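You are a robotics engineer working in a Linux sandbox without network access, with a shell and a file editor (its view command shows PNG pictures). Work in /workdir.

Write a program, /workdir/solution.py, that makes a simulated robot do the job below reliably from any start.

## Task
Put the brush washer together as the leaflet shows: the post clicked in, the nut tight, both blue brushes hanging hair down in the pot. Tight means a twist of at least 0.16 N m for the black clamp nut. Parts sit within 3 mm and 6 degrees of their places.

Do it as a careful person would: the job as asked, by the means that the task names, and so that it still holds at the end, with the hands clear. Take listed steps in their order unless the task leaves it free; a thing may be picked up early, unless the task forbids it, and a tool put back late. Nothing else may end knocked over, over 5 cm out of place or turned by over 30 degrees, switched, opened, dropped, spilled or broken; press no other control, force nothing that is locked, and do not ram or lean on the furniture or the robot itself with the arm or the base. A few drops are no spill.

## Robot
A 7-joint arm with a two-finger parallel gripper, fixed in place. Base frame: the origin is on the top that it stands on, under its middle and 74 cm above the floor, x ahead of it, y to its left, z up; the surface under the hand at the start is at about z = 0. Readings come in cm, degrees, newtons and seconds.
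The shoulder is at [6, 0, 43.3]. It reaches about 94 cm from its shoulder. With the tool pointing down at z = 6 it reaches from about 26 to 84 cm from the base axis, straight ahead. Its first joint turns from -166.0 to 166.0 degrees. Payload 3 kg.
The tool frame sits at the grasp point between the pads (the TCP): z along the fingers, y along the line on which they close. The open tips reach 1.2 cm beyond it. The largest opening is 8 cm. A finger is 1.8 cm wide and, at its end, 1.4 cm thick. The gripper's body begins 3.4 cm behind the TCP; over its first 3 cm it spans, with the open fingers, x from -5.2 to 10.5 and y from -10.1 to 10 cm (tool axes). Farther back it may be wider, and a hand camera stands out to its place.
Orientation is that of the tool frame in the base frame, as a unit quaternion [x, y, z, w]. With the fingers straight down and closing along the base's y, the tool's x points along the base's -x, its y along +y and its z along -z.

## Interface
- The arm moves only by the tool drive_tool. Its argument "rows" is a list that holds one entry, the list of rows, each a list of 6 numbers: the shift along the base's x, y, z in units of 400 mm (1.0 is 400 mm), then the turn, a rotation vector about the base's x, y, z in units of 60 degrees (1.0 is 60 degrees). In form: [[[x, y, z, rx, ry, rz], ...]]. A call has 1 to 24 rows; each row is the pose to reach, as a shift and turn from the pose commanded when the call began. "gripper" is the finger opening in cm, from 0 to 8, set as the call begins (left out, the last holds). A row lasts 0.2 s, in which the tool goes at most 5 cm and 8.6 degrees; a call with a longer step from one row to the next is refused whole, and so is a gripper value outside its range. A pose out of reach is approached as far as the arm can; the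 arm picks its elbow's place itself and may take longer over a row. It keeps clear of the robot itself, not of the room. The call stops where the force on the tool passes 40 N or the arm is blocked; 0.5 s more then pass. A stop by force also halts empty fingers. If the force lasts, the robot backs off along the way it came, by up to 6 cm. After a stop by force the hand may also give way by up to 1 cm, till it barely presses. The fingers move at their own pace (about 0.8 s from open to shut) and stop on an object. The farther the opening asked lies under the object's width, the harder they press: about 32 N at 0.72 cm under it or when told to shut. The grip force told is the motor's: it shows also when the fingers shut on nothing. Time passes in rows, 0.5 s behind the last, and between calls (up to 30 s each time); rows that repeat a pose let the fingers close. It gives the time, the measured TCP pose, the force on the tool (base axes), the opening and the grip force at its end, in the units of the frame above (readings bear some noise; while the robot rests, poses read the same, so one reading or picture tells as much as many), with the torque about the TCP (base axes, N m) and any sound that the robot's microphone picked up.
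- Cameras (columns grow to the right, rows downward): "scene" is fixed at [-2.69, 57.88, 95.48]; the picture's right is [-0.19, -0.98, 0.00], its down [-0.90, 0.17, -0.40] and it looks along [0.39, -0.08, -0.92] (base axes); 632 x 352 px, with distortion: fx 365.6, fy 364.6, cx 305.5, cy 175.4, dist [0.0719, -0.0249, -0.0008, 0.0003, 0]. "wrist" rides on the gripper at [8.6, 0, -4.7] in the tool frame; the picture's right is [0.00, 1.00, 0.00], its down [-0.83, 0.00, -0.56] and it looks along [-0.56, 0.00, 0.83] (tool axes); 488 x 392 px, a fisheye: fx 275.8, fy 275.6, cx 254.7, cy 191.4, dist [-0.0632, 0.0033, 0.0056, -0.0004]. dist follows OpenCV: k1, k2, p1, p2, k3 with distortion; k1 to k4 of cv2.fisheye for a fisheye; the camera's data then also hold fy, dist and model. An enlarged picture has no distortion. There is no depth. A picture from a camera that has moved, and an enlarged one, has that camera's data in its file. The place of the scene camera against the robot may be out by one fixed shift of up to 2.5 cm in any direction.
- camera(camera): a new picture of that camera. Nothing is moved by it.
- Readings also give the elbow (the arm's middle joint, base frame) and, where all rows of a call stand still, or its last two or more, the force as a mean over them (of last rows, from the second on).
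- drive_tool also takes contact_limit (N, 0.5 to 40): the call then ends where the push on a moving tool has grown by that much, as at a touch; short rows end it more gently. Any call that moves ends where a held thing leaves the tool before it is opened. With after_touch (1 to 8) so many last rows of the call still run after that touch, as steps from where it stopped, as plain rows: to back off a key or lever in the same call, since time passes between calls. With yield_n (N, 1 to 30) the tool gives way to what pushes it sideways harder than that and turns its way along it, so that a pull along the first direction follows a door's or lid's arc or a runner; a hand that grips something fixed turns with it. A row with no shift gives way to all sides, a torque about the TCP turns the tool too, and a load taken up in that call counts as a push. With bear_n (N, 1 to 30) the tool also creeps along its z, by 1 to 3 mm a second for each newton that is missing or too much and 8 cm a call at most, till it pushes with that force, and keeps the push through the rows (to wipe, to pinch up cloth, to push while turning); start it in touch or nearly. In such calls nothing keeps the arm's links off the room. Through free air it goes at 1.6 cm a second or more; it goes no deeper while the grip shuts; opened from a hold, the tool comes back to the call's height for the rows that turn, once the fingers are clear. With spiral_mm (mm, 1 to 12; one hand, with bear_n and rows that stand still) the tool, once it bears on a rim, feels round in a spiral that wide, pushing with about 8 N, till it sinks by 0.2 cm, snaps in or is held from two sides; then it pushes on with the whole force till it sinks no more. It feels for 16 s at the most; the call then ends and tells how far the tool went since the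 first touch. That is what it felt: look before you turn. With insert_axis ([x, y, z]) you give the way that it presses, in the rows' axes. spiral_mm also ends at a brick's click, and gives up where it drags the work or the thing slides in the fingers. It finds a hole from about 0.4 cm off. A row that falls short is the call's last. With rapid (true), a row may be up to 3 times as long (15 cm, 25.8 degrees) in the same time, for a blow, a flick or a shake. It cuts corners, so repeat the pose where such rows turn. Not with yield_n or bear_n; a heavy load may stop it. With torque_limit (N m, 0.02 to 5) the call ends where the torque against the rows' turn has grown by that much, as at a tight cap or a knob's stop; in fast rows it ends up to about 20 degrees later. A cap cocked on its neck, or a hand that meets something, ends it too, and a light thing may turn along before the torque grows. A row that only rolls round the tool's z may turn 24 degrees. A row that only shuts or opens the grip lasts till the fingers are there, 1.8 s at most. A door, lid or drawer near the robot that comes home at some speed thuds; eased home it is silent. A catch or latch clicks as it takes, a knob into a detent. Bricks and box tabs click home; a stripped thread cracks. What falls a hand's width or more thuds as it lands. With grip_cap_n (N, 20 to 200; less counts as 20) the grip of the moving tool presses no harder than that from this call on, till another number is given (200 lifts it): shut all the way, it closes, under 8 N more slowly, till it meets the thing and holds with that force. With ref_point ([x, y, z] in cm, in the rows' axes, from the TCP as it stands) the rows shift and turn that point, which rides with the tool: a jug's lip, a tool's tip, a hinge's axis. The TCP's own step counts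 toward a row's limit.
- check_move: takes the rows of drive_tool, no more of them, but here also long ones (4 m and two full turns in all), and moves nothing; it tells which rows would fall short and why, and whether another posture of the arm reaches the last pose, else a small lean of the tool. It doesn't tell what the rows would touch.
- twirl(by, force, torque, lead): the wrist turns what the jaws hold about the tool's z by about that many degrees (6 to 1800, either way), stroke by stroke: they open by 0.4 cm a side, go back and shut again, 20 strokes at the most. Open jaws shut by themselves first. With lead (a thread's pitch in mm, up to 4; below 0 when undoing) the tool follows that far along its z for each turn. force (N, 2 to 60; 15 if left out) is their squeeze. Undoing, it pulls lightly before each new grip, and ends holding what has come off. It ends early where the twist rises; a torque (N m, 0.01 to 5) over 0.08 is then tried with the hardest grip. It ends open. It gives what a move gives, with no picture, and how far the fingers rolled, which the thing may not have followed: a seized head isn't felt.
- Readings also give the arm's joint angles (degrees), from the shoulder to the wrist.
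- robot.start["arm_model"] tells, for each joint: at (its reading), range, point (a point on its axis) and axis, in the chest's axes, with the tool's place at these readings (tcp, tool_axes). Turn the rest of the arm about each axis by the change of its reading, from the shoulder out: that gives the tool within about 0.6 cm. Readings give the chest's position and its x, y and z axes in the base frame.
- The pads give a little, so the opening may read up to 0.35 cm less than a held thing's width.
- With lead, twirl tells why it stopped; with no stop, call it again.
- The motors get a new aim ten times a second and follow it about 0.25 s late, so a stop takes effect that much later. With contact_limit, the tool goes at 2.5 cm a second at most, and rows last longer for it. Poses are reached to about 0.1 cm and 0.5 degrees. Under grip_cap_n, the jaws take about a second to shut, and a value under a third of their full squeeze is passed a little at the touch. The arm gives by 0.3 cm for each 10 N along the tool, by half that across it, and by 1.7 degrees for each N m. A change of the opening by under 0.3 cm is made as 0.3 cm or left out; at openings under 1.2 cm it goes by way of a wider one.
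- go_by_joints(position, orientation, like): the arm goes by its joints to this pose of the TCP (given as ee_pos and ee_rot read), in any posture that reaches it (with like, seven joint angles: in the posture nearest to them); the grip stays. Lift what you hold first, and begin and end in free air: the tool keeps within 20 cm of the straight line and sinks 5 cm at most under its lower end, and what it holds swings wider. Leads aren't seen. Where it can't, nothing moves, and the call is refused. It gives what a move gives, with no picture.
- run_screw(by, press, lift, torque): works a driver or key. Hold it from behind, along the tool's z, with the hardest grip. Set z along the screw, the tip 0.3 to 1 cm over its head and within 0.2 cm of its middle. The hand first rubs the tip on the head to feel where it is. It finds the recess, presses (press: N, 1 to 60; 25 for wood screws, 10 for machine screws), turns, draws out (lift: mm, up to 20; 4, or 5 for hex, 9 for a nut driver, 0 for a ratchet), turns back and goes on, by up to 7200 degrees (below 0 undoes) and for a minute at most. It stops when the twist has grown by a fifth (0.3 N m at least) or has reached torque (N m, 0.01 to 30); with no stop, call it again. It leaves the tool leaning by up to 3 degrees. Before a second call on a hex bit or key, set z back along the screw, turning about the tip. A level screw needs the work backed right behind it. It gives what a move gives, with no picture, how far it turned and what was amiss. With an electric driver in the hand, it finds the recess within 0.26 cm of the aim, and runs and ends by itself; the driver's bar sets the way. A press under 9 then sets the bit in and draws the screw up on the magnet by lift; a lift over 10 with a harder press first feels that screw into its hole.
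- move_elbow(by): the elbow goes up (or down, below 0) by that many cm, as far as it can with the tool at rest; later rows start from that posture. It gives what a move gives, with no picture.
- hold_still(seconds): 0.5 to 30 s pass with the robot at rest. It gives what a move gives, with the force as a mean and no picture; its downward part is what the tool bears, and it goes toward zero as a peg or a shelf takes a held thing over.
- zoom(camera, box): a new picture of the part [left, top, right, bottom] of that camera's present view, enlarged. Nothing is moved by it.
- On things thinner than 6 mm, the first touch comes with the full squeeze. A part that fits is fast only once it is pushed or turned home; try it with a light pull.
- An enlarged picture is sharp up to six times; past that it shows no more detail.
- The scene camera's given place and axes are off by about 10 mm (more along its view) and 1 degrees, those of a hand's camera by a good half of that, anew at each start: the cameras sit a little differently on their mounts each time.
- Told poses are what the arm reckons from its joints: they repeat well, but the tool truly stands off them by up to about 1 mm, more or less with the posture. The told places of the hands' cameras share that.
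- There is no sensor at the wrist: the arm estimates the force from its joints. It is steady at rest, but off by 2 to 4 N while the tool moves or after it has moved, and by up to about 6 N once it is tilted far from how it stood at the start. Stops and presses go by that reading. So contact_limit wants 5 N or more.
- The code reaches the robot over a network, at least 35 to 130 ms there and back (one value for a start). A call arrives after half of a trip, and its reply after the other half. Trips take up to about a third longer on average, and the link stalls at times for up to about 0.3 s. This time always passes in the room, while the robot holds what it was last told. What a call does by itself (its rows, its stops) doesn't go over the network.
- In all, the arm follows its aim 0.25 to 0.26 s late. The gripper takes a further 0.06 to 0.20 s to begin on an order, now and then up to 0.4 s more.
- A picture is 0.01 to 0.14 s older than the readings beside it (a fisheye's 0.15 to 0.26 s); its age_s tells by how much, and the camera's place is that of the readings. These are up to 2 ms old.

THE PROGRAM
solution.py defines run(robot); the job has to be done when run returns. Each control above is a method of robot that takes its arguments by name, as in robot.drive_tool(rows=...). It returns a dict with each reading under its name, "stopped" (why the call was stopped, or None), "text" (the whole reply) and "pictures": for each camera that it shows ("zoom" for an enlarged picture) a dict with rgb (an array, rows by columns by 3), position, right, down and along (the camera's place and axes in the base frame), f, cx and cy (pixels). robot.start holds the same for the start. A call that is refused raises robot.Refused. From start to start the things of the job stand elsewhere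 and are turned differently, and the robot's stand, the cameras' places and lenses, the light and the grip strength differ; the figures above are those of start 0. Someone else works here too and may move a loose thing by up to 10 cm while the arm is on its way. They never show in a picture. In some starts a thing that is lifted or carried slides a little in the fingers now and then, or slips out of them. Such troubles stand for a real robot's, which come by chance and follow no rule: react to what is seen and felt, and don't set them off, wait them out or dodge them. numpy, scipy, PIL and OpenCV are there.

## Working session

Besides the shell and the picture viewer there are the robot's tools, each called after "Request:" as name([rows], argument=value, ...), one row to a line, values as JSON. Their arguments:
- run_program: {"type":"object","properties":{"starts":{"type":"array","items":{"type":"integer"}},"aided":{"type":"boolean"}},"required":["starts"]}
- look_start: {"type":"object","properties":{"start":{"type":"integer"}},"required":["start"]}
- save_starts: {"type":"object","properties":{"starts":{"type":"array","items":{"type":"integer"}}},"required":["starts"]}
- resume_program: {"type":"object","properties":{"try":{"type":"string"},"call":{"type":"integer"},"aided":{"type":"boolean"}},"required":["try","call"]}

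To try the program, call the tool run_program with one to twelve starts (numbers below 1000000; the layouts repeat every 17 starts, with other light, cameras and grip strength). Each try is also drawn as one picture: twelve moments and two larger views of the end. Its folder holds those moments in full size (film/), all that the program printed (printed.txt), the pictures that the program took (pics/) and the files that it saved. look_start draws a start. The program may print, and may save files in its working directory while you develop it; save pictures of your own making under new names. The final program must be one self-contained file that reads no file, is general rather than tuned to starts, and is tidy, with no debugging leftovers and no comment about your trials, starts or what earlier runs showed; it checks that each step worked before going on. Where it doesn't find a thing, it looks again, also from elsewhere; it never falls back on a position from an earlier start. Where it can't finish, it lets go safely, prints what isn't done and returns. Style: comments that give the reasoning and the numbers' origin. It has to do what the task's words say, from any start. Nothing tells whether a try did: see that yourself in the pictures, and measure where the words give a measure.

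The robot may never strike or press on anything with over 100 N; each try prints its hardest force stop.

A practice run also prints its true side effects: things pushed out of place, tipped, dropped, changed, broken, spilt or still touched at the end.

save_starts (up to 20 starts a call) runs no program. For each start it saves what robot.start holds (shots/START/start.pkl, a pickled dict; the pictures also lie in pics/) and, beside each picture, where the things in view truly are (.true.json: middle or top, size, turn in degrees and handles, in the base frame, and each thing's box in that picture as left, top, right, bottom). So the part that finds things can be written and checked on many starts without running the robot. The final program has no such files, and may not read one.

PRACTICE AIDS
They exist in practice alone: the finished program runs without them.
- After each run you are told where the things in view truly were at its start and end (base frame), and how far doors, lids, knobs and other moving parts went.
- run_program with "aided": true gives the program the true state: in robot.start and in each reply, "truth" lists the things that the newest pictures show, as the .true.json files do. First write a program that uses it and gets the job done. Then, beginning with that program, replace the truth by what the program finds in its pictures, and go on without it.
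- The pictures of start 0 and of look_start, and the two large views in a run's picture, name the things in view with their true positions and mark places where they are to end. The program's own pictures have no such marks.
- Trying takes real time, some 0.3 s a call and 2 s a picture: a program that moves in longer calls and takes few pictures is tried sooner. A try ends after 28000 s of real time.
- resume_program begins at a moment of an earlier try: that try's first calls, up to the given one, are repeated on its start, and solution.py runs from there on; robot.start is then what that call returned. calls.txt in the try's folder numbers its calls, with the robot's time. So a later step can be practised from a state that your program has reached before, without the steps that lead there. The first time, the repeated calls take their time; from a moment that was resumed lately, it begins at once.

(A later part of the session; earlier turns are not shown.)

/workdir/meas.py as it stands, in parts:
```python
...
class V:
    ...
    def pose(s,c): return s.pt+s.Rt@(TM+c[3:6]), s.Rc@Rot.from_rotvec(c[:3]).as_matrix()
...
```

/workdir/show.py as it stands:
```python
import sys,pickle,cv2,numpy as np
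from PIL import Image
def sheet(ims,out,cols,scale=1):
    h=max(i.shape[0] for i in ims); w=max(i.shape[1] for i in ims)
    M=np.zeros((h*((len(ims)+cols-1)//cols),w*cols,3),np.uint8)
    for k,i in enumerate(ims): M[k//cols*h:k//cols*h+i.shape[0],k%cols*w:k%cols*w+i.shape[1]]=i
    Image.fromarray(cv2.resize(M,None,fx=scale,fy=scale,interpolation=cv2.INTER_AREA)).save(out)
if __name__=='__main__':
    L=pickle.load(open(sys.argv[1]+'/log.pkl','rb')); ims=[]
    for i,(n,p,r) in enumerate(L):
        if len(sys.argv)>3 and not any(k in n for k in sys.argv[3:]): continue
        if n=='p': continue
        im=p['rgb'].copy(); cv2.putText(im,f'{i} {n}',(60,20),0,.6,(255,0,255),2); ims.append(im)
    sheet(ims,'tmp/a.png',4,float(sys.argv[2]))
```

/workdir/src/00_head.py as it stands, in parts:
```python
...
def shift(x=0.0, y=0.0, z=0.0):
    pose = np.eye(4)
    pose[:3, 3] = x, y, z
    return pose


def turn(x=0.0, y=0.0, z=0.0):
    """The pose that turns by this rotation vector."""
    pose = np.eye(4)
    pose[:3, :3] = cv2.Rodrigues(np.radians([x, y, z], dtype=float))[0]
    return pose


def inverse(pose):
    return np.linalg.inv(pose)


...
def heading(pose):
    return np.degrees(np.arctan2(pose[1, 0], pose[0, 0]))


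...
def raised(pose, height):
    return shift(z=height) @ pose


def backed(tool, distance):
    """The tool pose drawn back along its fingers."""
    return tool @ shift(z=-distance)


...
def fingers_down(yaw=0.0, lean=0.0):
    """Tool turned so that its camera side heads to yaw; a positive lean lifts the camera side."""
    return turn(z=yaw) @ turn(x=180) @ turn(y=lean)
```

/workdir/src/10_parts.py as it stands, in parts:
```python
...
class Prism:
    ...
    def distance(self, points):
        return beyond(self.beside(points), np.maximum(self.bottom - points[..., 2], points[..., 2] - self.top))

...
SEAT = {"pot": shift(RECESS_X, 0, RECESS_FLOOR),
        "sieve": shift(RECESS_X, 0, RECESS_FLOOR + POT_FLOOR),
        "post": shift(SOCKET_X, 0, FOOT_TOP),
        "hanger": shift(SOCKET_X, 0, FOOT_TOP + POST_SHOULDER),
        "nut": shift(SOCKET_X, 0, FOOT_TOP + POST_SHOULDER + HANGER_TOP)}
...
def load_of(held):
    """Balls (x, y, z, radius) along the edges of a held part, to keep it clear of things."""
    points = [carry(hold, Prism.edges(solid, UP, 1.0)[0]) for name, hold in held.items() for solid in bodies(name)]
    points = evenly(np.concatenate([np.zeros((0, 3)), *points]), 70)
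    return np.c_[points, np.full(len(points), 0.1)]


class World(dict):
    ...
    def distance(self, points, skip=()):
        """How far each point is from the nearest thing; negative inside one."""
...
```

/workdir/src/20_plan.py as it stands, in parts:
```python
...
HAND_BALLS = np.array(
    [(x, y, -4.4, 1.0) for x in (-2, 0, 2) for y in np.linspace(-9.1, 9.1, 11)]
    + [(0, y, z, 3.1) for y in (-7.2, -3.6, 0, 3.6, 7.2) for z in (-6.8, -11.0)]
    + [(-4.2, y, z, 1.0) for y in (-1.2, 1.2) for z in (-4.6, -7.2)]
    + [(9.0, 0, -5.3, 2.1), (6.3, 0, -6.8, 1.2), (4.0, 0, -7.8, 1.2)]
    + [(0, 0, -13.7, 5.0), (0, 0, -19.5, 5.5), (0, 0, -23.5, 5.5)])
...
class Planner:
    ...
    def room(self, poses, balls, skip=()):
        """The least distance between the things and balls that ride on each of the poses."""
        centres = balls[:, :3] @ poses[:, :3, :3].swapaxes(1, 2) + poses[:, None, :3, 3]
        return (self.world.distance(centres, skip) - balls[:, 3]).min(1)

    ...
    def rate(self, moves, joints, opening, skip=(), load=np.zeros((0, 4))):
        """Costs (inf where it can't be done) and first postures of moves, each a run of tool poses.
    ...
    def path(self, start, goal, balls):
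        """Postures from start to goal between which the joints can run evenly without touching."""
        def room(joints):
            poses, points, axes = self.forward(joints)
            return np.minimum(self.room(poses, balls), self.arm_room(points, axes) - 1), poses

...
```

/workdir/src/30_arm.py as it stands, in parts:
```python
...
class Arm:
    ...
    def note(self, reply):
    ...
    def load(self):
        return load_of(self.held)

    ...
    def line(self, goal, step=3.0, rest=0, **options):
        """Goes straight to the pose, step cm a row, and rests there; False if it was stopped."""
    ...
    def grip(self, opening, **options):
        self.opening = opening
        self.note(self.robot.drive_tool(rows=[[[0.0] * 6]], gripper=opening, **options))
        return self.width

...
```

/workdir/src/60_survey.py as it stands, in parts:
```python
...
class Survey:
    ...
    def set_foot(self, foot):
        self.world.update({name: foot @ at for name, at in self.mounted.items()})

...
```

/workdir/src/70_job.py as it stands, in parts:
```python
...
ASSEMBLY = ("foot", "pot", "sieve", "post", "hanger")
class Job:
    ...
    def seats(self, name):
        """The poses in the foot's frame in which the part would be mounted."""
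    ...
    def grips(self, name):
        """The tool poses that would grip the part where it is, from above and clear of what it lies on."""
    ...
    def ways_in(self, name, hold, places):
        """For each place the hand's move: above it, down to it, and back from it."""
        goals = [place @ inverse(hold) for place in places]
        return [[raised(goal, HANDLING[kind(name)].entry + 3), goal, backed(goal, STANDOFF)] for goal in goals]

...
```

```bash
cd /workdir; cat > exp_base.py <<'E'
class Raw(Arm):
    def __init__(s,robot):
        s.robot=robot; s.held={}; s.heard=''; s.opening=0; s.note(robot.start); s.aim=s.pose
def tr(r,*names):
    t=r.get('truth'); t=(t['things'] if isinstance(t,dict) else t) or []
    return [(x['centre'],x['yaw'],x['tilt']) for x in t if any(n in x['name'] for n in names)]
def st(a,tag,*names):
    r=a.reply; print(tag,r['clock'],r['ee_pos'],'F',a.force.round(1).tolist(),'M',r['moment'],'w',r['width'],r['gripper_force'],'j7',r['joint angles'][6],r.get('heard',''),(r['stopped'] or '')[:150],{k:v for k,v in r.items() if k in('fingers rolled','strokes')} or '',tr(r,*names))
E
cat > exp.py <<'E'
def run(robot):
    a=Raw(robot); st(a,'0','nut')
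    g=shift(*a.pose[:3,3])@fingers_down(heading(a.pose)); g[:3,3]=(15.83,55.48,15.7)
    a.line(g,rest=1); st(a,'level','nut')
    a.line(raised(g,-.5),.1,contact_limit=6); st(a,'touch','nut')
    for i in range(4):
        a.line(a.aim@turn(z=50),bear_n=6); st(a,'roll','nut'); a.aim=a.pose
    z=a.aim
    a.line(raised(z,.4),.1,contact_limit=6); st(a,'pull','nut')
    a.line(z,.1); st(a,'back','nut')
    for i in range(3):
        a.note(robot.twirl(by=1800,force=15,torque=.25,lead=1.0)); st(a,'twirl','nut','hanger','foot')
        if a.reply['stopped']: break
    print(a.reply['text'][-400:])
E
cat src/00_head.py src/10_parts.py src/20_plan.py src/30_arm.py exp_base.py exp.py > solution.py; python -c "
import pickle;print(pickle.load(open('shots/1/start.pkl','rb'))['arm_model']['range'])"
```

```text
[[-164.0, 164.0], [-99.0, 99.0], [-164.0, 164.0], [6.0, 174.0], [-164.0, 164.0], [-33.0, 179.0], [-209.0, 119.0]]
```

Request:
resume_program(try="009_start1", call=222, aided=true)

```text
start 1: the program ran to its end; ended at 285 s after 9 calls; force stops 0; side effects: none; picture: runs/010_start1/film.png
truly, at the start (base frame, cm): brush washer foot middle [19.9, 51.2, 0.9], turned -47.0 degrees; steel rinsing pot middle [21.5, 33.5, 3.0], turned -10.0 degrees; rinsing sieve middle [26.9, 22.1, 3.5], turned -123.0 degrees; red brush hanger middle [14.8, 79.9, 0.5], turned -98.0 degrees; blue wash brush middle [36.8, 27.8, 1.6], turned 0.0 degrees; blue wash brush middle [41.6, 27.8, 1.6], turned 0.0 degrees; square washer post middle [23.2, 68.0, 7.3], turned -117.0 degrees; black clamp nut middle [31.9, 69.6, 0.7], turned 61.0 degrees; double brush rest middle [39.2, 27.2, 0.8], turned -90.0 degrees
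truly, at the end (base frame, cm): brush washer foot middle [19.9, 51.2, 0.9], turned -47.0 degrees; steel rinsing pot middle [21.5, 49.4, 4.0], turned 4.0 degrees; rinsing sieve middle [21.6, 49.4, 4.9], turned -112.0 degrees; red brush hanger middle [18.9, 52.3, 11.9], turned -47.0 degrees; blue wash brush middle [36.8, 27.8, 1.6], turned 0.0 degrees; blue wash brush middle [41.6, 27.8, 1.6], turned 0.0 degrees; square washer post middle [16.1, 55.2, 7.1], turned -137.0 degrees; black clamp nut middle [15.0, 63.7, 0.7], turned 24.0 degrees; small peg block middle [23.2, 68.0, 1.0], turned -117.0 degrees; double brush rest middle [39.2, 27.2, 0.8], turned -90.0 degrees; leaflet middle [54.6, 66.7, 13.3], turned -88.0 degrees
0 251.9 [15.9, 55.45, 15.62] F [-1.4, 1.0, 1.7] M [-0.17, -0.28, 0.24] w 2.7 38.8 j7 -85.1    [([15.8, 55.5, 14.7], 74.0, 3)]
level 252.9 [15.83, 55.45, 15.73] F [-2.6, 0.6, 2.8] M [0.04, -0.19, -0.02] w 2.7 38.5 j7 -81.4    [([15.8, 55.5, 14.8], 73.0, 0)]
touch 254.6 [15.84, 55.52, 15.46] F [-2.7, -0.2, 6.6] M [-0.13, -0.33, 0.02] w 2.7 39.0 j7 -81.3    [([15.8, 55.5, 14.5], 73.0, 0)]
roll 257.0 [15.84, 55.52, 15.46] F [1.8, 1.3, 5.1] M [0.01, 0.07, -0.13] w 2.7 38.9 j7 -37.7    [([15.8, 55.5, 14.5], 23.0, 0)]
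roll 259.4 [15.85, 55.52, 15.46] F [1.5, 0.6, 6.0] M [-0.16, -0.1, 0.12] w 2.7 39.3 j7 6.3    [([15.8, 55.5, 14.5], -27.0, 0)]
roll 261.8 [15.85, 55.52, 15.47] F [-1.2, 0.2, 6.1] M [0.03, -0.24, 0.09] w 2.7 38.7 j7 50.1    [([15.7, 55.5, 14.5], -77.0, 0)]
roll 264.2 [15.9, 55.47, 15.5] F [-0.6, 1.5, 9.1] M [-0.1, -0.21, 0.14] w 2.7 39.5 j7 94.0    [([15.8, 55.5, 14.5], -127.0, 1)]
pull 265.8 [15.86, 55.47, 15.7] F [-1.0, 1.0, 2.2] M [-0.1, -0.22, 0.08] w 2.7 39.2 j7 94.0    [([15.8, 55.5, 14.7], -127.0, 1)]
back 267.4 [15.87, 55.49, 15.51] F [-1.1, 0.9, 5.2] M [-0.12, -0.3, 0.12] w 2.7 39.2 j7 93.9    [([15.8, 55.5, 14.5], -127.0, 1)]
twirl 285.4 [15.9, 55.35, 15.26] F [-0.6, -0.7, 3.8] M [0.02, -0.24, 0.0] w 0.0 30.4 j7 -57.8 thud the grip shut on nothing {'fingers rolled': 0.0, 'strokes': 0} [([19.9, 51.2, 0.9], -47.0, 0), ([18.9, 52.3, 11.9], -47.0, 7), ([15.0, 63.7, 0.7], 24.0, 0)]
0.004, -0.001]
wrist_force: [-0.6, -0.8, 3.8]
mean force: [-0.6, -0.74, 3.75]
moment: [0.02, -0.24, 0.0]
width: 0.0
gripper_force: 30.4
joint angles: [71.4, 30.1, 7.8, 123.6, -7.8, 26.5, -57.8]
elbow: [12.31, 22.11, 66.52]
chest position: [-0.02, 0.01, 43.27]
chest axes: [[1.0, 0.0, 0.0], [0.0, 1.0, 0.0], [0.0, 0.0, 1.0]]
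heard: thud
fingers rolled: 0.0
strokes: 0
stopped: the grip shut on nothing
```

```bash
cd /workdir; cat > exp.py <<'E'
def run(robot):
    a=Raw(robot)
    g=shift(*a.pose[:3,3])@fingers_down(heading(a.pose)); g[:3,3]=(16.18,55.17,15.7)
    a.line(g,rest=1); st(a,'level','nut')
    a.line(raised(g,-.7),.1,contact_limit=6); st(a,'touch','nut')
    for i in range(4):
        a.line(a.aim@turn(z=50),bear_n=6); st(a,'roll','nut'); a.aim=a.pose
    z=a.aim
    a.line(raised(z,.4),.1,contact_limit=6); st(a,'pull','nut')
    a.line(z,.1); st(a,'back','nut')
    for i in range(4):
        a.note(robot.twirl(by=1800,force=15,torque=.25,lead=1.0)); st(a,'twirl','nut','hanger','foot')
        print(a.reply['text'].split('chest axes')[1][55:])
        if a.reply['stopped']: break
E
cat src/00_head.py src/10_parts.py src/20_plan.py src/30_arm.py exp_base.py exp.py > solution.py
```

```text
(no output)
```

Request:
resume_program(try="009_start1", call=222, aided=true)

```text
start 1: the program ran to its end; ended at 415 s after 11 calls; force stops 0; side effects: none; picture: runs/011_start1/film.png
truly, at the start (base frame, cm): brush washer foot middle [19.9, 51.2, 0.9], turned -47.0 degrees; steel rinsing pot middle [21.5, 33.5, 3.0], turned -10.0 degrees; rinsing sieve middle [26.9, 22.1, 3.5], turned -123.0 degrees; red brush hanger middle [14.8, 79.9, 0.5], turned -98.0 degrees; blue wash brush middle [36.8, 27.8, 1.6], turned 0.0 degrees; blue wash brush middle [41.6, 27.8, 1.6], turned 0.0 degrees; square washer post middle [23.2, 68.0, 7.3], turned -117.0 degrees; black clamp nut middle [31.9, 69.6, 0.7], turned 61.0 degrees; double brush rest middle [39.2, 27.2, 0.8], turned -90.0 degrees
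truly, at the end (base frame, cm): brush washer foot middle [19.9, 51.2, 0.9], turned -47.0 degrees; steel rinsing pot middle [21.5, 49.4, 4.0], turned 4.0 degrees; rinsing sieve middle [21.6, 49.4, 4.9], turned -112.0 degrees; red brush hanger middle [18.8, 52.3, 12.3], turned -47.0 degrees; blue wash brush middle [36.8, 27.8, 1.6], turned 0.0 degrees; blue wash brush middle [41.6, 27.8, 1.6], turned 0.0 degrees; square washer post middle [16.1, 55.2, 7.1], turned -137.0 degrees; black clamp nut middle [16.1, 55.2, 13.5], turned 71.0 degrees; small peg block middle [23.2, 68.0, 1.0], turned -117.0 degrees; double brush rest middle [39.2, 27.2, 0.8], turned -90.0 degrees; leaflet middle [54.6, 66.7, 13.3], turned -88.0 degrees
level 252.9 [16.18, 55.16, 15.71] F [-2.7, 0.5, 3.0] M [-0.03, -0.12, -0.02] w 2.7 38.5 j7 -81.8    [([16.1, 55.2, 14.7], 73.0, 0)]
touch 255.2 [16.15, 55.2, 15.01] F [-4.5, 1.1, 2.9] M [-0.07, -0.37, 0.14] w 2.7 39.0 j7 -81.8  stopped in row 7: the force on the tool changed by as much as was asked; the commanded pose now lies on the row's line, as far along as the tool got  [([16.1, 55.2, 14.1], 73.0, 0)]
roll 257.6 [16.16, 55.22, 15.0] F [0.3, 1.4, 5.0] M [0.1, -0.26, 0.11] w 2.7 38.9 j7 -38.1    [([16.1, 55.2, 14.0], 23.0, 0)]
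roll 260.0 [16.18, 55.22, 14.99] F [-0.2, 1.6, 6.0] M [0.09, 0.06, 0.04] w 2.7 39.3 j7 5.1    [([16.1, 55.2, 14.0], -26.0, 0)]
roll 262.4 [16.2, 55.2, 14.99] F [-0.8, 2.9, 5.8] M [-0.13, -0.15, -0.01] w 2.7 38.7 j7 48.6    [([16.1, 55.2, 14.0], -77.0, 0)]
roll 264.8 [16.21, 55.17, 14.99] F [-0.3, 0.9, 6.0] M [0.25, -0.2, 0.01] w 2.7 39.5 j7 93.1    [([16.1, 55.2, 14.0], -127.0, 0)]
pull 266.5 [16.21, 55.15, 14.99] F [-0.5, 1.1, 2.7] M [0.1, -0.13, 0.04] w 2.7 39.5 j7 93.2  stopped in row 5: the force on the tool changed by as much as was asked; the commanded pose now lies on the row's line, as far along as the tool got  [([16.1, 55.2, 14.0], -127.0, 0)]
back 267.3 [16.21, 55.17, 14.99] F [-0.3, 1.0, 3.2] M [0.16, -0.17, 0.05] w 2.7 39.4 j7 93.3    [([16.1, 55.2, 14.0], -127.0, 0)]
twirl 327.8 [16.07, 55.28, 14.79] F [0.1, 1.4, 3.5] M [0.02, -0.07, 0.07] w 4.22 0.0 j7 118.8   {'fingers rolled': 910.0, 'strokes': 6} [([19.9, 51.2, 0.9], -47.0, 0), ([18.9, 52.3, 12.0], -47.0, 5), ([16.1, 55.2, 13.7], 45.0, 0)]
ingers rolled: 910.0
strokes: 6
twirl 389.7 [16.16, 55.16, 14.53] F [0.8, 1.8, 2.8] M [-0.12, 0.22, 0.12] w 4.22 0.0 j7 118.9   {'fingers rolled': 900.0, 'strokes': 6} [([19.9, 51.2, 0.9], -47.0, 0), ([18.8, 52.3, 12.2], -47.0, 1), ([16.1, 55.2, 13.5], -133.0, 0)]
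ingers rolled: 900.0
strokes: 6
twirl 415.4 [16.26, 55.19, 14.46] F [-3.4, 2.9, 1.3] M [-0.2, -0.41, 0.03] w 4.26 0.0 j7 76.4  the twist at the wrist rose to the torque asked for {'fingers rolled': 149.0, 'strokes': 3} [([19.9, 51.2, 0.9], -47.0, 0), ([18.8, 52.3, 12.3], -47.0, 0), ([16.1, 55.2, 13.5], 71.0, 0)]
ingers rolled: 149.0
strokes: 3
stopped: the twist at the wrist rose to the torque asked for
```

```bash
cd /workdir; tail -4 runs/011_start1/calls.txt | cut -c1-200; cat > exp.py <<'E'
def run(robot):
    a=Raw(robot); t=robot.start['truth']; print([x for x in (t['things'] if isinstance(t,dict) else t) if 'nut' in x['name']], [k for k in robot.start])
    g=shift(16.19,55.17,14.46)@fingers_down(heading(a.pose)-180*0); a.line(g,rest=1)
    a.line(a.aim@turn(z=-40),rest=1)
    a.grip(0,grip_cap_n=200); st(a,'grip','nut')
    for i in range(14):
        a.line(a.aim@turn(z=2.0),rest=2); print(round(heading(a.pose),1),a.reply['moment'][2],a.reply.get('heard',''),tr(a.reply,'nut','foot'))
        if abs(a.reply['moment'][2])>0.9: break
E
cat src/00_head.py src/10_parts.py src/20_plan.py src/30_arm.py exp_base.py exp.py > solution.py
```

```text
230 267.3 s drive_tool
231 327.8 s twirl
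232 389.7 s twirl
233 415.4 s twirl
```

Request:
resume_program(try="011_start1", call=233, aided=true)

```text
start 1: the program ran to its end; ended at 437 s after 17 calls; force stops 0; side effects: bw nut is still touched; picture: runs/012_start1/film.png
truly, at the start (base frame, cm): brush washer foot middle [19.9, 51.2, 0.9], turned -47.0 degrees; steel rinsing pot middle [21.5, 33.5, 3.0], turned -10.0 degrees; rinsing sieve middle [26.9, 22.1, 3.5], turned -123.0 degrees; red brush hanger middle [14.8, 79.9, 0.5], turned -98.0 degrees; blue wash brush middle [36.8, 27.8, 1.6], turned 0.0 degrees; blue wash brush middle [41.6, 27.8, 1.6], turned 0.0 degrees; square washer post middle [23.2, 68.0, 7.3], turned -117.0 degrees; black clamp nut middle [31.9, 69.6, 0.7], turned 61.0 degrees; double brush rest middle [39.2, 27.2, 0.8], turned -90.0 degrees
truly, at the end (base frame, cm): brush washer foot middle [19.9, 51.2, 0.9], turned -47.0 degrees; steel rinsing pot middle [21.5, 49.4, 4.0], turned 4.0 degrees; rinsing sieve middle [21.6, 49.4, 4.9], turned -112.0 degrees; red brush hanger middle [18.8, 52.2, 12.3], turned -48.0 degrees; blue wash brush middle [36.8, 27.8, 1.6], turned 0.0 degrees; blue wash brush middle [41.6, 27.8, 1.6], turned 0.0 degrees; square washer post middle [16.1, 55.2, 7.1], turned -137.0 degrees; black clamp nut middle [16.1, 55.2, 13.5], turned 44.0 degrees; small peg block middle [23.2, 68.0, 1.0], turned -117.0 degrees; double brush rest middle [39.2, 27.2, 0.8], turned -90.0 degrees; leaflet middle [54.6, 66.7, 13.3], turned -88.0 degrees
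[{'name': 'black clamp nut', 'centre': [16.1, 55.2, 13.5], 'size': [2.8, 2.8, 1.3], 'yaw': 71.0, 'tilt': 0, 'foot_top_z': [12.8, 14.1]}] ['stopped', 'text', 'clock', 'ee_pos', 'ee_rot', 'wrist_force', 'mean force', 'moment', 'width', 'gripper_force', 'joint angles', 'elbow', 'chest position', 'chest axes', 'fingers rolled', 'strokes', 'truth', 'pictures', 'arm_model']
grip 420.1 [16.16, 55.22, 14.47] F [-2.1, 0.9, 2.0] M [0.01, -0.3, 0.12] w 2.58 39.4 j7 42.9    [([16.1, 55.2, 13.5], 71.0, 0)]
-138.1 0.25  [([19.9, 51.2, 0.9], -47.0, 0), ([16.1, 55.2, 13.5], 69.0, 0)]
-139.9 0.36  [([19.9, 51.2, 0.9], -47.0, 0), ([16.1, 55.2, 13.5], 67.0, 0)]
-141.7 0.36  [([19.9, 51.2, 0.9], -47.0, 0), ([16.1, 55.2, 13.5], 65.0, 0)]
-144.0 0.4  [([19.9, 51.2, 0.9], -47.0, 0), ([16.1, 55.2, 13.5], 63.0, 0)]
-145.8 0.38  [([19.9, 51.2, 0.9], -47.0, 0), ([16.1, 55.2, 13.5], 61.0, 0)]
-148.0 0.33  [([19.9, 51.2, 0.9], -47.0, 0), ([16.1, 55.2, 13.5], 59.0, 0)]
-149.9 0.3  [([19.9, 51.2, 0.9], -47.0, 0), ([16.1, 55.2, 13.5], 57.0, 0)]
-151.9 0.37  [([19.9, 51.2, 0.9], -47.0, 0), ([16.1, 55.2, 13.5], 55.0, 0)]
-153.7 0.45  [([19.9, 51.2, 0.9], -47.0, 0), ([16.1, 55.2, 13.5], 54.0, 0)]
-155.7 0.38  [([19.9, 51.2, 0.9], -47.0, 0), ([16.1, 55.2, 13.5], 52.0, 0)]
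-157.7 0.41  [([19.9, 51.2, 0.9], -47.0, 0), ([16.1, 55.2, 13.5], 50.0, 0)]
-159.6 0.32  [([19.9, 51.2, 0.9], -47.0, 0), ([16.1, 55.2, 13.5], 48.0, 0)]
-161.6 0.32  [([19.9, 51.2, 0.9], -47.0, 0), ([16.1, 55.2, 13.5], 46.0, 0)]
-163.4 0.27  [([19.9, 51.2, 0.9], -47.0, 0), ([16.1, 55.2, 13.5], 44.0, 0)]
```

```bash
cd /workdir; cat > exp.py <<'E'
def run(robot):
    a=Raw(robot)
    g=shift(16.19,55.17,14.46)@fingers_down(heading(a.pose)); a.line(g,rest=1)
    a.line(a.aim@turn(z=-230),rest=1); g=a.aim
    def sweep(n):
        o=[]
        for i in range(n):
            ok=a.line(a.aim@turn(z=6.0),rest=2); t=tr(a.reply,'nut','foot'); o.append('%.2f/%d/%d%s'%(a.reply['moment'][2],t[1][1],t[0][1],a.reply.get('heard','')))
            if abs(a.reply['moment'][2])>1.2 or abs(t[0][1]+47)>8: break
        print(*o)
    sweep(14); a.line(g,rest=1)
    a.grip(0,grip_cap_n=200); st(a,'grip','nut'); sweep(36); st(a,'end','nut')
E
cat src/00_head.py src/10_parts.py src/20_plan.py src/30_arm.py exp_base.py exp.py > solution.py
```

```text
(no output)
```

Request:
resume_program(try="011_start1", call=233, aided=true)

```text
start 1: the program ran to its end; ended at 473 s after 54 calls; force stops 0; side effects: bw nut is still touched; picture: runs/013_start1/film.png
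truly, at the start (base frame, cm): brush washer foot middle [19.9, 51.2, 0.9], turned -47.0 degrees; steel rinsing pot middle [21.5, 33.5, 3.0], turned -10.0 degrees; rinsing sieve middle [26.9, 22.1, 3.5], turned -123.0 degrees; red brush hanger middle [14.8, 79.9, 0.5], turned -98.0 degrees; blue wash brush middle [36.8, 27.8, 1.6], turned 0.0 degrees; blue wash brush middle [41.6, 27.8, 1.6], turned 0.0 degrees; square washer post middle [23.2, 68.0, 7.3], turned -117.0 degrees; black clamp nut middle [31.9, 69.6, 0.7], turned 61.0 degrees; double brush rest middle [39.2, 27.2, 0.8], turned -90.0 degrees
truly, at the end (base frame, cm): brush washer foot middle [19.8, 51.2, 0.9], turned -47.0 degrees; steel rinsing pot middle [21.5, 49.4, 4.0], turned 4.0 degrees; rinsing sieve middle [21.6, 49.4, 4.9], turned -112.0 degrees; red brush hanger middle [18.8, 52.3, 12.3], turned -48.0 degrees; blue wash brush middle [36.8, 27.8, 1.6], turned 0.0 degrees; blue wash brush middle [41.6, 27.8, 1.6], turned 0.0 degrees; square washer post middle [16.1, 55.2, 7.1], turned -137.0 degrees; black clamp nut middle [16.1, 55.2, 13.5], turned 37.0 degrees; small peg block middle [23.2, 68.0, 1.0], turned -117.0 degrees; double brush rest middle [39.2, 27.2, 0.8], turned -90.0 degrees; leaflet middle [54.6, 66.7, 13.3], turned -88.0 degrees
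-0.07/71/-47 -0.07/71/-47 -0.07/71/-47 -0.08/71/-47 -0.08/71/-47 -0.07/71/-47 -0.08/71/-47 -0.08/71/-47 -0.07/71/-47 -0.08/71/-47 -0.08/71/-47 -0.08/71/-47 -0.07/71/-47 -0.08/71/-47
grip 436.4 [16.13, 55.18, 14.47] F [-1.4, 2.0, 3.0] M [-0.09, -0.13, 0.08] w 2.58 39.2 j7 43.3    [([16.1, 55.2, 13.5], 71.0, 0)]
0.13/71/-47 0.27/66/-47 0.32/60/-47 0.34/55/-47 0.48/49/-47 0.43/44/-47 0.46/38/-47 0.44/36/-47 0.36/35/-47 0.31/35/-47 0.34/34/-47 0.27/34/-47 -0.04/34/-47 -0.21/34/-47 -0.25/34/-47 -0.25/34/-47 -0.23/35/-47 -0.23/35/-47 -0.23/35/-47 -0.24/35/-47 -0.23/35/-47 -0.23/35/-47 -0.23/35/-47 -0.26/35/-47 -0.25/35/-47 -0.26/36/-47 -0.23/36/-47 -0.24/36/-47 -0.22/36/-47 -0.22/36/-47 -0.22/36/-47 -0.20/36/-47 -0.21/36/-47 -0.21/36/-47 -0.20/37/-47 -0.23/37/-47
end 472.7 [16.16, 55.18, 14.51] F [-0.2, 2.2, 2.5] M [-0.01, -0.5, -0.23] w 2.55 38.9 j7 118.9    [([16.1, 55.2, 13.5], 37.0, 0)]
```

```bash
cd /workdir; cat > exp.py <<'E'
def run(robot):
    a=Raw(robot); g0=shift(16.2,55.17,15.7)@fingers_down(heading(a.pose))
    for d in (.08,.14,.2):
      for ax in ((1,0),(0,-1)):
        g=shift(d*ax[0],d*ax[1])@g0; a.line(g,rest=1); a.line(raised(g,-.85),.1,contact_limit=7); print(d,ax,a.reply['ee_pos'],a.force.round(1)); a.line(raised(a.aim,15.7-a.aim[2,3]),.2)
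    for d,ax in ((.3,(1,0)),(.35,(-.7,.7))):
        g=shift(d*ax[0],d*ax[1])@g0; a.line(g,rest=1); a.line(raised(g,-.85),.1,contact_limit=7); st(a,'touch','nut')
        a.note(robot.drive_tool(rows=[[[0.]*6]*3],bear_n=8,spiral_mm=5,insert_axis=[0,0,-1])); a.aim=a.pose; st(a,'spiral','nut'); print(a.reply['text'].split('chest axes')[1][55:])
        if d==.3: a.line(raised(a.aim,15.7-a.aim[2,3]),.2)
    for i in range(4):
        a.note(robot.twirl(by=1800,force=15,torque=.3,lead=1.0)); st(a,'twirl','nut','hanger')
        if a.reply['stopped']: break
E
cat src/00_head.py src/10_parts.py src/20_plan.py src/30_arm.py exp_base.py exp.py > solution.py; python - <<'E'
import json,glob
print({tuple(t['foot_top_z']) for f in glob.glob('/workdir/shots/*/pics/*scene*.true.json') for t in json.load(open(f))['things'] if 'foot' in t['name']})
E
```

```text
{(0.0, 1.8)}
```

Request:
resume_program(try="009_start1", call=222, aided=true)

```text
start 1: the program ran to its end; ended at 468 s after 28 calls; force stops 0; side effects: none; picture: runs/014_start1/film.png
truly, at the start (base frame, cm): brush washer foot middle [19.9, 51.2, 0.9], turned -47.0 degrees; steel rinsing pot middle [21.5, 33.5, 3.0], turned -10.0 degrees; rinsing sieve middle [26.9, 22.1, 3.5], turned -123.0 degrees; red brush hanger middle [14.8, 79.9, 0.5], turned -98.0 degrees; blue wash brush middle [36.8, 27.8, 1.6], turned 0.0 degrees; blue wash brush middle [41.6, 27.8, 1.6], turned 0.0 degrees; square washer post middle [23.2, 68.0, 7.3], turned -117.0 degrees; black clamp nut middle [31.9, 69.6, 0.7], turned 61.0 degrees; double brush rest middle [39.2, 27.2, 0.8], turned -90.0 degrees
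truly, at the end (base frame, cm): brush washer foot middle [19.1, 51.0, 0.9], turned -49.0 degrees; steel rinsing pot middle [20.6, 49.1, 4.0], turned 2.0 degrees; rinsing sieve middle [20.8, 49.1, 4.9], turned -114.0 degrees; red brush hanger middle [18.1, 52.0, 12.3], turned -50.0 degrees; blue wash brush middle [36.8, 27.8, 1.6], turned 0.0 degrees; blue wash brush middle [41.6, 27.8, 1.6], turned 0.0 degrees; black clamp nut middle [15.5, 55.1, 13.5], turned 52.0 degrees; small peg block middle [23.2, 68.0, 1.0], turned -117.0 degrees; double brush rest middle [39.2, 27.2, 0.8], turned -90.0 degrees; leaflet middle [54.6, 66.7, 13.3], turned -88.0 degrees
0.08 (1, 0) [16.25, 55.23, 15.36] [-2.3  1.1  2.9]
0.08 (0, -1) [16.22, 55.05, 15.45] [-1.   0.6  3. ]
0.14 (1, 0) [16.35, 55.12, 15.45] [-1.1  0.8  3. ]
0.14 (0, -1) [16.15, 55.17, 15.0] [-0.7  3.4  3.8]
0.2 (1, 0) [16.43, 55.07, 15.46] [-0.2  0.   2.7]
0.2 (0, -1) [16.18, 54.97, 15.45] [-0.8  1.2  3.5]
touch 280.6 [16.52, 55.2, 15.45] F [-0.5, 1.0, 2.9] M [-0.18, -0.12, 0.07] w 2.7 39.0 j7 -80.9  stopped in row 7: the force on the tool changed by as much as was asked; the commanded pose now lies on the row's line, as far along as the tool got  [([16.5, 55.2, 14.5], 74.0, 0)]
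spiral 292.6 [15.85, 55.16, 15.0] F [-0.9, 1.5, 10.1] M [-0.16, -0.2, 0.07] w 2.7 38.7 j7 -79.5  stopped in row 3: it sank and bears again, or is held from two sides; the commanded pose is now the measured one  [([15.8, 55.2, 14.1], 74.0, 0)]
topped in row 3: it sank and bears again, or is held from two sides; the commanded pose is now the measured one
touch 297.1 [15.98, 55.45, 15.46] F [-1.9, 1.7, 3.0] M [-0.18, -0.22, 0.0] w 2.7 39.0 j7 -79.3  stopped in row 7: the force on the tool changed by as much as was asked; the commanded pose now lies on the row's line, as far along as the tool got  [([15.9, 55.5, 14.5], 74.0, 1)]
spiral 308.7 [15.53, 55.09, 15.01] F [-0.6, 0.7, 11.2] M [-0.06, -0.14, 0.03] w 2.7 38.8 j7 -78.1  stopped in row 3: it sank and bears again, or is held from two sides; the commanded pose is now the measured one  [([15.5, 55.1, 14.1], 74.0, 0)]
topped in row 3: it sank and bears again, or is held from two sides; the commanded pose is now the measured one
twirl 371.9 [15.5, 55.09, 14.78] F [-1.6, 1.8, 2.5] M [-0.18, -0.24, -0.01] w 4.22 0.0 j7 118.1   {'fingers rolled': 1110.0, 'strokes': 7} [([18.2, 52.1, 12.0], -49.0, 5), ([15.5, 55.1, 13.7], 46.0, 0)]
twirl 433.1 [15.59, 55.03, 14.55] F [-2.0, 0.6, 2.8] M [-0.05, -0.31, 0.13] w 4.22 0.1 j7 118.6   {'fingers rolled': 900.0, 'strokes': 6} [([18.1, 52.0, 12.2], -49.0, 1), ([15.5, 55.1, 13.5], -132.0, 0)]
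twirl 467.5 [15.56, 55.01, 14.51] F [-0.7, 0.4, 2.2] M [0.05, -0.02, 0.08] w 4.26 0.1 j7 -21.8  the twist at the wrist rose to the torque asked for {'fingers rolled': 184.0, 'strokes': 4} [([18.1, 52.0, 12.3], -50.0, 0), ([15.5, 55.1, 13.5], 52.0, 0)]
```

```bash
cd /workdir; cat > tmp/t9.py <<'E'
import sys; sys.path.insert(0,'.')
from dev_v import *
def say(*a): pass
class Rb:
    def __init__(s,k): s.start=pickle.load(open(f'shots/{k}/start.pkl','rb'))
WS=pickle.load(open('tmp/worlds.pkl','rb'))
for k in (list(map(int,sys.argv[1:])) or WS):
    j=Job(Rb(k)); j.world.update(WS[k][0]); j.world.table=WS[k][1]; w=j.world
    for n in ('pot','sieve','post','hanger','nut'): j.mounted[n]=SEAT[n]
    j.survey.set_foot(w['foot'])
    print('layout',k,'foot',w['foot'][:2,3].round(),round(heading(w['foot'])),'r',np.linalg.norm(w['foot'][:2,3]-(6,0)).round())
    for n in ('brush 1','brush 2'):
        tools=j.grips(n); c,q=j.planner.rate([[backed(t,9),t,raised(t,3)] for t in tools],j.arm.joints,3,(n,'block','rest'))
        pose=w.pop(n); places=[w['foot']@s for s in j.seats(n)]; o={}
        for t,ci,qi in zip(tools,c,q):
            hold=inverse(t)@pose; lean=round(np.degrees(np.arctan2(hold[0,2],-hold[2,2])))
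            if abs(t[2,1])>.1: continue
            cc=j.planner.rate(j.ways_in(n,hold,places),j.arm.joints,3,ASSEMBLY,load_of({n:hold}))[0]
            o[lean]='%.1f>%.1f,%.1f'%(ci,cc[:24].min(),cc[24:].min())
        w[n]=pose; print('  ',n,pose[:2,3].round(),np.linalg.norm(pose[:2,3]-(6,0)).round(),o)
E
python tmp/t9.py 2 6 9 16 29 0 7 15
```

```text
layout 2 foot [19. 48.] 38 r 50.0
   brush 1 [19. 66.] 67.0 {-65: '2.3>1.3,2.6', -75: '1.0>1.5,7.2', -90: '0.5>4.1,inf', 75: '1.8>1.0,6.8', 82: '1.2>1.2,inf', 90: '1.0>1.6,inf'}
   brush 2 [17. 70.] 71.0 {-65: 'inf>1.3,2.6', -75: '1.1>1.5,7.2', -90: '0.6>4.1,inf', 75: '2.0>1.0,6.8', 82: '1.3>1.2,inf', 90: '1.0>1.6,inf'}
layout 6 foot [21. 46.] 45 r 48.0
   brush 1 [36. 70.] 76.0 {-65: 'inf>1.4,2.9', -75: 'inf>1.5,inf', -90: '2.9>4.2,inf', 75: 'inf>1.0,inf', 82: 'inf>1.2,inf', 90: '3.3>1.6,inf'}
   brush 2 [35. 75.] 80.0 {-65: 'inf>1.4,2.9', -75: 'inf>1.5,inf', -90: 'inf>4.2,inf', 75: 'inf>1.0,inf', 82: 'inf>1.2,inf', 90: 'inf>1.6,inf'}
layout 9 foot [49. 24.] -7 r 49.0
   brush 1 [67. 36.] 71.0 {-65: 'inf>1.4,2.7', -75: '1.2>1.6,7.3', -90: '0.6>4.2,inf', 75: '2.0>1.1,6.9', 82: '1.3>1.3,inf', 90: '1.1>1.7,inf'}
   brush 2 [68. 41.] 74.0 {-65: 'inf>1.4,2.7', -75: 'inf>1.6,7.3', -90: '0.9>4.2,inf', 75: 'inf>1.1,6.9', 82: '4.2>1.3,inf', 90: '1.3>1.7,inf'}
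layout 16 foot [56. 22.] 97 r 54.0
   brush 1 [71. 35.] 74.0 {-65: 'inf>3.4,1.9', -75: 'inf>inf,2.1', -90: '1.2>inf,4.6', 75: 'inf>1.6,1.5', 82: '25.7>inf,1.8', 90: '1.3>inf,2.8'}
   brush 2 [71. 40.] 76.0 {-65: 'inf>3.4,1.9', -75: 'inf>inf,2.1', -90: 'inf>inf,4.6', 75: 'inf>1.6,1.5', 82: 'inf>inf,1.8', 90: 'inf>inf,2.8'}
layout 29 foot [53. 18.] -96 r 50.0
   brush 1 [83. 20.] 80.0 {-65: 'inf>1.3,1.3', -75: 'inf>2.0,2.1', -90: 'inf>4.6,5.1', 75: 'inf>1.0,1.0', 82: 'inf>1.3,1.3', 90: 'inf>1.7,1.8'}
   brush 2 [82. 16.] 78.0 {-65: 'inf>1.3,1.3', -75: 'inf>2.0,2.1', -90: 'inf>4.6,5.1', 75: 'inf>1.0,1.0', 82: 'inf>1.3,1.3', 90: 'inf>1.7,1.8'}
layout 0 foot [25. 48.] 15 r 52.0
   brush 1 [39. 23.] 40.0 {-65: '2.4>1.4,4.0', -75: '1.3>1.5,inf', -90: '1.0>4.2,inf', 75: '1.7>1.1,inf', 82: '1.0>1.3,inf', 90: '0.6>1.7,inf'}
   brush 2 [44. 23.] 45.0 {-65: '2.4>1.4,4.0', -75: '1.3>1.5,inf', -90: '1.0>4.2,inf', 75: '1.7>1.1,inf', 82: '0.9>1.3,inf', 90: '0.6>1.7,inf'}
layout 7 foot [71. 16.] -82 r 67.0
   brush 1 [73. 36.] 75.0 {-65: 'inf>1.6,1.6', -75: 'inf>2.5,3.1', -90: '4.5>5.0,inf', 75: 'inf>1.4,1.4', 82: 'inf>1.7,1.8', 90: '5.0>2.1,4.1'}
   brush 2 [72. 40.] 77.0 {-65: 'inf>1.6,1.6', -75: 'inf>2.5,3.1', -90: 'inf>5.0,inf', 75: 'inf>1.4,1.4', 82: 'inf>1.7,1.8', 90: 'inf>2.1,4.1'}
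layout 15 foot [49. 16.] 100 r 46.0
   brush 1 [74. 23.] 72.0 {-65: 'inf>1.6,2.4', -75: 'inf>2.8,2.6', -90: '0.7>inf,inf', 75: 'inf>1.9,2.0', 82: '2.0>3.9,3.8', 90: '1.1>inf,inf'}
   brush 2 [74. 28.] 74.0 {-65: 'inf>1.6,2.4', -75: 'inf>2.8,2.6', -90: '0.9>inf,inf', 75: 'inf>1.9,2.0', 82: '8.0>3.9,3.8', 90: '1.2>inf,inf'}
```

```bash
cd /workdir; cat > tmp/t10.py <<'E'
import sys; sys.path.insert(0,'.')
from dev_v import *
def say(*a): pass
class Rb:
    def __init__(s,k): s.start=pickle.load(open(f'shots/{k}/start.pkl','rb'))
WS=pickle.load(open('tmp/worlds.pkl','rb'))
for k,n in ((6,'brush 2'),(16,'brush 2'),(29,'brush 1'),(29,'brush 2'),(7,'brush 2')):
    j=Job(Rb(k)); j.world.update(WS[k][0]); j.world.table=WS[k][1]; w=j.world; P=j.planner
    for m in ('pot','sieve','post','hanger','nut'): j.mounted[m]=SEAT[m]
    j.survey.set_foot(w['foot']); pose=w[n]; print(k,n,pose[:3,3].round(1),pose[:3,2].round(2),'wall',w.distance(pose[None,:3,3]+(0,0,9),set(w)-{'wall'}|{'table'}).round(),'leaf',w.distance(pose[None,:3,3]+(0,0,9),set(w)-{'leaflet'}|{'table'}).round())
    s0=[s for s in range(0,360,15) if (pose@turn(z=s)@fingers_down(0,90))[2,2]<-.99][0]
    for lean in (50,65,75,90,105,-50,-65,-75,-90):
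        o=[]
        for ds in (-30,-15,0,15,30):
            t=pose@shift(0,0,1.6)@turn(z=s0+ds+180*(lean<0))@fingers_down(0,lean)
            mv=np.array([backed(t,9),t,raised(t,3)]); room=P.room(mv,HAND_BALLS).min()
            c=P.rate([mv],j.arm.joints,3,(n,'block','rest'))[0][0]
            jj=Job(Rb(k)); jj.world.table=-50; c2=jj.planner.rate([mv],j.arm.joints,3)[0][0]
            o.append('%5.1f %4.1f %4.1f'%(room,c2,c))
        print('  %4d'%lean,*o,sep=' | ')
E
python tmp/t10.py
```

```text
6 brush 2 [35.  74.7  1.5] [0.99 0.13 0.  ] wall [35.] leaf [36.]
    50 |  -2.1  inf  inf |  -2.2  inf  inf |  -2.2  inf  inf |  -2.2  inf  inf |  -2.1  inf  inf
    65 |  -1.2  inf  inf |   0.5  inf  inf |   0.5  inf  inf |   0.5  inf  inf |  -1.2  inf  inf
    75 |  -0.7  inf  inf |   1.9  inf  inf |   2.0  inf  inf |   1.3  inf  inf |  -0.7  7.9  inf
    90 |  -0.1  inf  inf |   2.5  inf  inf |   2.7  inf  inf |   1.6  6.4  8.2 |  -0.1  1.3  inf
   105 |  -0.7  inf  inf |   1.9  inf  inf |   2.2  inf  inf |   1.3  1.5  4.0 |  -0.7  1.0  inf
   -50 |  -2.1  inf  inf |   0.1  inf  inf |   0.1  inf  inf |  -0.1  inf  inf |  -2.1  inf  inf
   -65 |  -1.2  inf  inf |   1.3  inf  inf |   1.3  inf  inf |   0.7  inf  inf |  -1.2  inf  inf
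   -75 |  -0.7  inf  inf |   1.9  inf  inf |   2.2  inf  inf |   1.3  inf  inf |  -0.7  7.8  inf
   -90 |  -0.1  inf  inf |   2.5  inf  inf |   2.7  inf  inf |   1.6  6.0  7.8 |  -0.1  0.9  inf
16 brush 2 [71.2 39.9  1.5] [1. 0. 0.] wall [33.] leaf [30.]
    50 |  -2.1  inf  inf |  -2.2  inf  inf |  -2.2  inf  inf |  -2.2  inf  inf |  -2.1  inf  inf
    65 |  -1.2  inf  inf |   0.5  inf  inf |   0.5  inf  inf |   0.5  inf  inf |  -1.2  inf  inf
    75 |  -0.7  inf  inf |   1.9  inf  inf |   2.0  inf  inf |   1.2  inf  inf |  -0.7  inf  inf
    90 |  -0.1  inf  inf |   2.5  inf  inf |   2.7  inf  inf |   1.6  1.6  3.5 |  -0.1  1.2  inf
   105 |  -0.7  inf  inf |   1.9  3.3  4.7 |   2.2  1.0  1.8 |   1.2  1.0  3.7 |  -0.7  1.2  inf
   -50 |  -2.1  inf  inf |   0.1  inf  inf |   0.1  inf  inf |  -0.2  inf  inf |  -2.1  inf  inf
   -65 |  -1.2  inf  inf |   1.3  inf  inf |   1.3  inf  inf |   0.7  inf  inf |  -1.2  inf  inf
   -75 |  -0.7  inf  inf |   1.9  inf  inf |   2.2  inf  inf |   1.2  inf  inf |  -0.7  inf  inf
   -90 |  -0.1  inf  inf |   2.5  inf  inf |   2.7  inf  inf |   1.6  1.3  3.2 |  -0.1  0.9  inf
29 brush 1 [83.4 20.4  1.7] [ 0.96 -0.28  0.  ] wall [38.] leaf [40.]
    50 |  -2.1  inf  inf |  -2.2  inf  inf |  -2.2  inf  inf |  -2.2  inf  inf |  -2.1  inf  inf
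    65 |  -1.2  inf  inf |   0.5  inf  inf |   0.5  inf  inf |   0.5  inf  inf |  -1.2  inf  inf
    75 |  -0.7  inf  inf |   1.9  inf  inf |   2.0  inf  inf |   1.2  inf  inf |  -0.7  inf  inf
    90 |  -0.1  inf  inf |   2.5  inf  inf |   2.7  inf  inf |   1.6  inf  inf |  -0.1  inf  inf
   105 |  -0.7  inf  inf |   1.9  inf  inf |   2.2  inf  inf |   1.2  2.1  4.7 |  -0.7  1.6  inf
   -50 |  -2.1  inf  inf |   0.1  inf  inf |   0.1  inf  inf |  -0.2  inf  inf |  -2.1  inf  inf
   -65 |  -1.2  inf  inf |   1.3  inf  inf |   1.3  inf  inf |   0.7  inf  inf |  -1.2  inf  inf
   -75 |  -0.7  inf  inf |   1.9  inf  inf |   2.2  inf  inf |   1.2  inf  inf |  -0.7  inf  inf
   -90 |  -0.1  inf  inf |   2.5  inf  inf |   2.7  inf  inf |   1.6  inf  inf |  -0.1  inf  inf
29 brush 2 [82.1 15.7  1.7] [ 0.96 -0.28  0.  ] wall [42.] leaf [41.]
    50 |  -2.1  inf  inf |  -2.2  inf  inf |  -2.2  inf  inf |  -2.2  inf  inf |  -2.1  inf  inf
    65 |  -1.2  inf  inf |   0.5  inf  inf |   0.5  inf  inf |   0.5  inf  inf |  -1.2  inf  inf
    75 |  -0.7  inf  inf |   1.2  inf  inf |   2.0  inf  inf |   1.9  inf  inf |  -0.7  inf  inf
    90 |  -0.1  inf  inf |   1.6  inf  inf |   2.7  inf  inf |   2.5  5.7  6.2 |  -0.1  2.6  inf
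   105 |  -0.7  inf  inf |   1.2 12.2 14.8 |   2.2  1.2  2.1 |   1.9  1.0  2.4 |  -0.7  1.3  inf
   -50 |  -2.1  inf  inf |  -0.2  inf  inf |   0.1  inf  inf |   0.1  inf  inf |  -2.1  inf  inf
   -65 |  -1.2  inf  inf |   0.7  inf  inf |   1.3  inf  inf |   1.3  inf  inf |  -1.2  inf  inf
   -75 |  -0.7  inf  inf |   1.2  inf  inf |   2.2  inf  inf |   1.9  inf  inf |  -0.7  inf  inf
   -90 |  -0.1  inf  inf |   1.6  inf  inf |   2.7  inf  inf |   2.5  5.2  5.7 |  -0.1  2.1  inf
7 brush 2 [71.9 40.3  1.5] [0.99 0.13 0.  ] wall [33.] leaf [36.]
    50 |  -2.1  inf  inf |  -2.2  inf  inf |  -2.2  inf  inf |  -2.2  inf  inf |  -2.1  inf  inf
    65 |  -1.2  inf  inf |   0.5  inf  inf |   0.5  inf  inf |   0.5  inf  inf |  -1.2  inf  inf
    75 |  -0.7  inf  inf |   1.9  inf  inf |   2.0  inf  inf |   1.3  inf  inf |  -0.7  inf  inf
    90 |  -0.1  inf  inf |   2.5  inf  inf |   2.7  inf  inf |   1.6  5.8  7.7 |  -0.1  3.3  inf
   105 |  -0.7  inf  inf |   1.9  4.5  5.8 |   2.2  1.2  2.1 |   1.2  1.3  3.8 |  -2.1  1.5  inf
   -50 |  -2.1  inf  inf |   0.1  inf  inf |   0.1  inf  inf |  -0.2  inf  inf |  -2.1  inf  inf
   -65 |  -1.2  inf  inf |   1.3  inf  inf |   1.3  inf  inf |   0.7  inf  inf |  -1.2  inf  inf
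   -75 |  -0.7  inf  inf |   1.9  inf  inf |   2.2  inf  inf |   1.3  inf  inf |  -0.7  inf  inf
   -90 |  -0.1  inf  inf |   2.5  inf  inf |   2.7  inf  inf |   1.6  5.4  7.3 |  -0.1  2.9  inf
```

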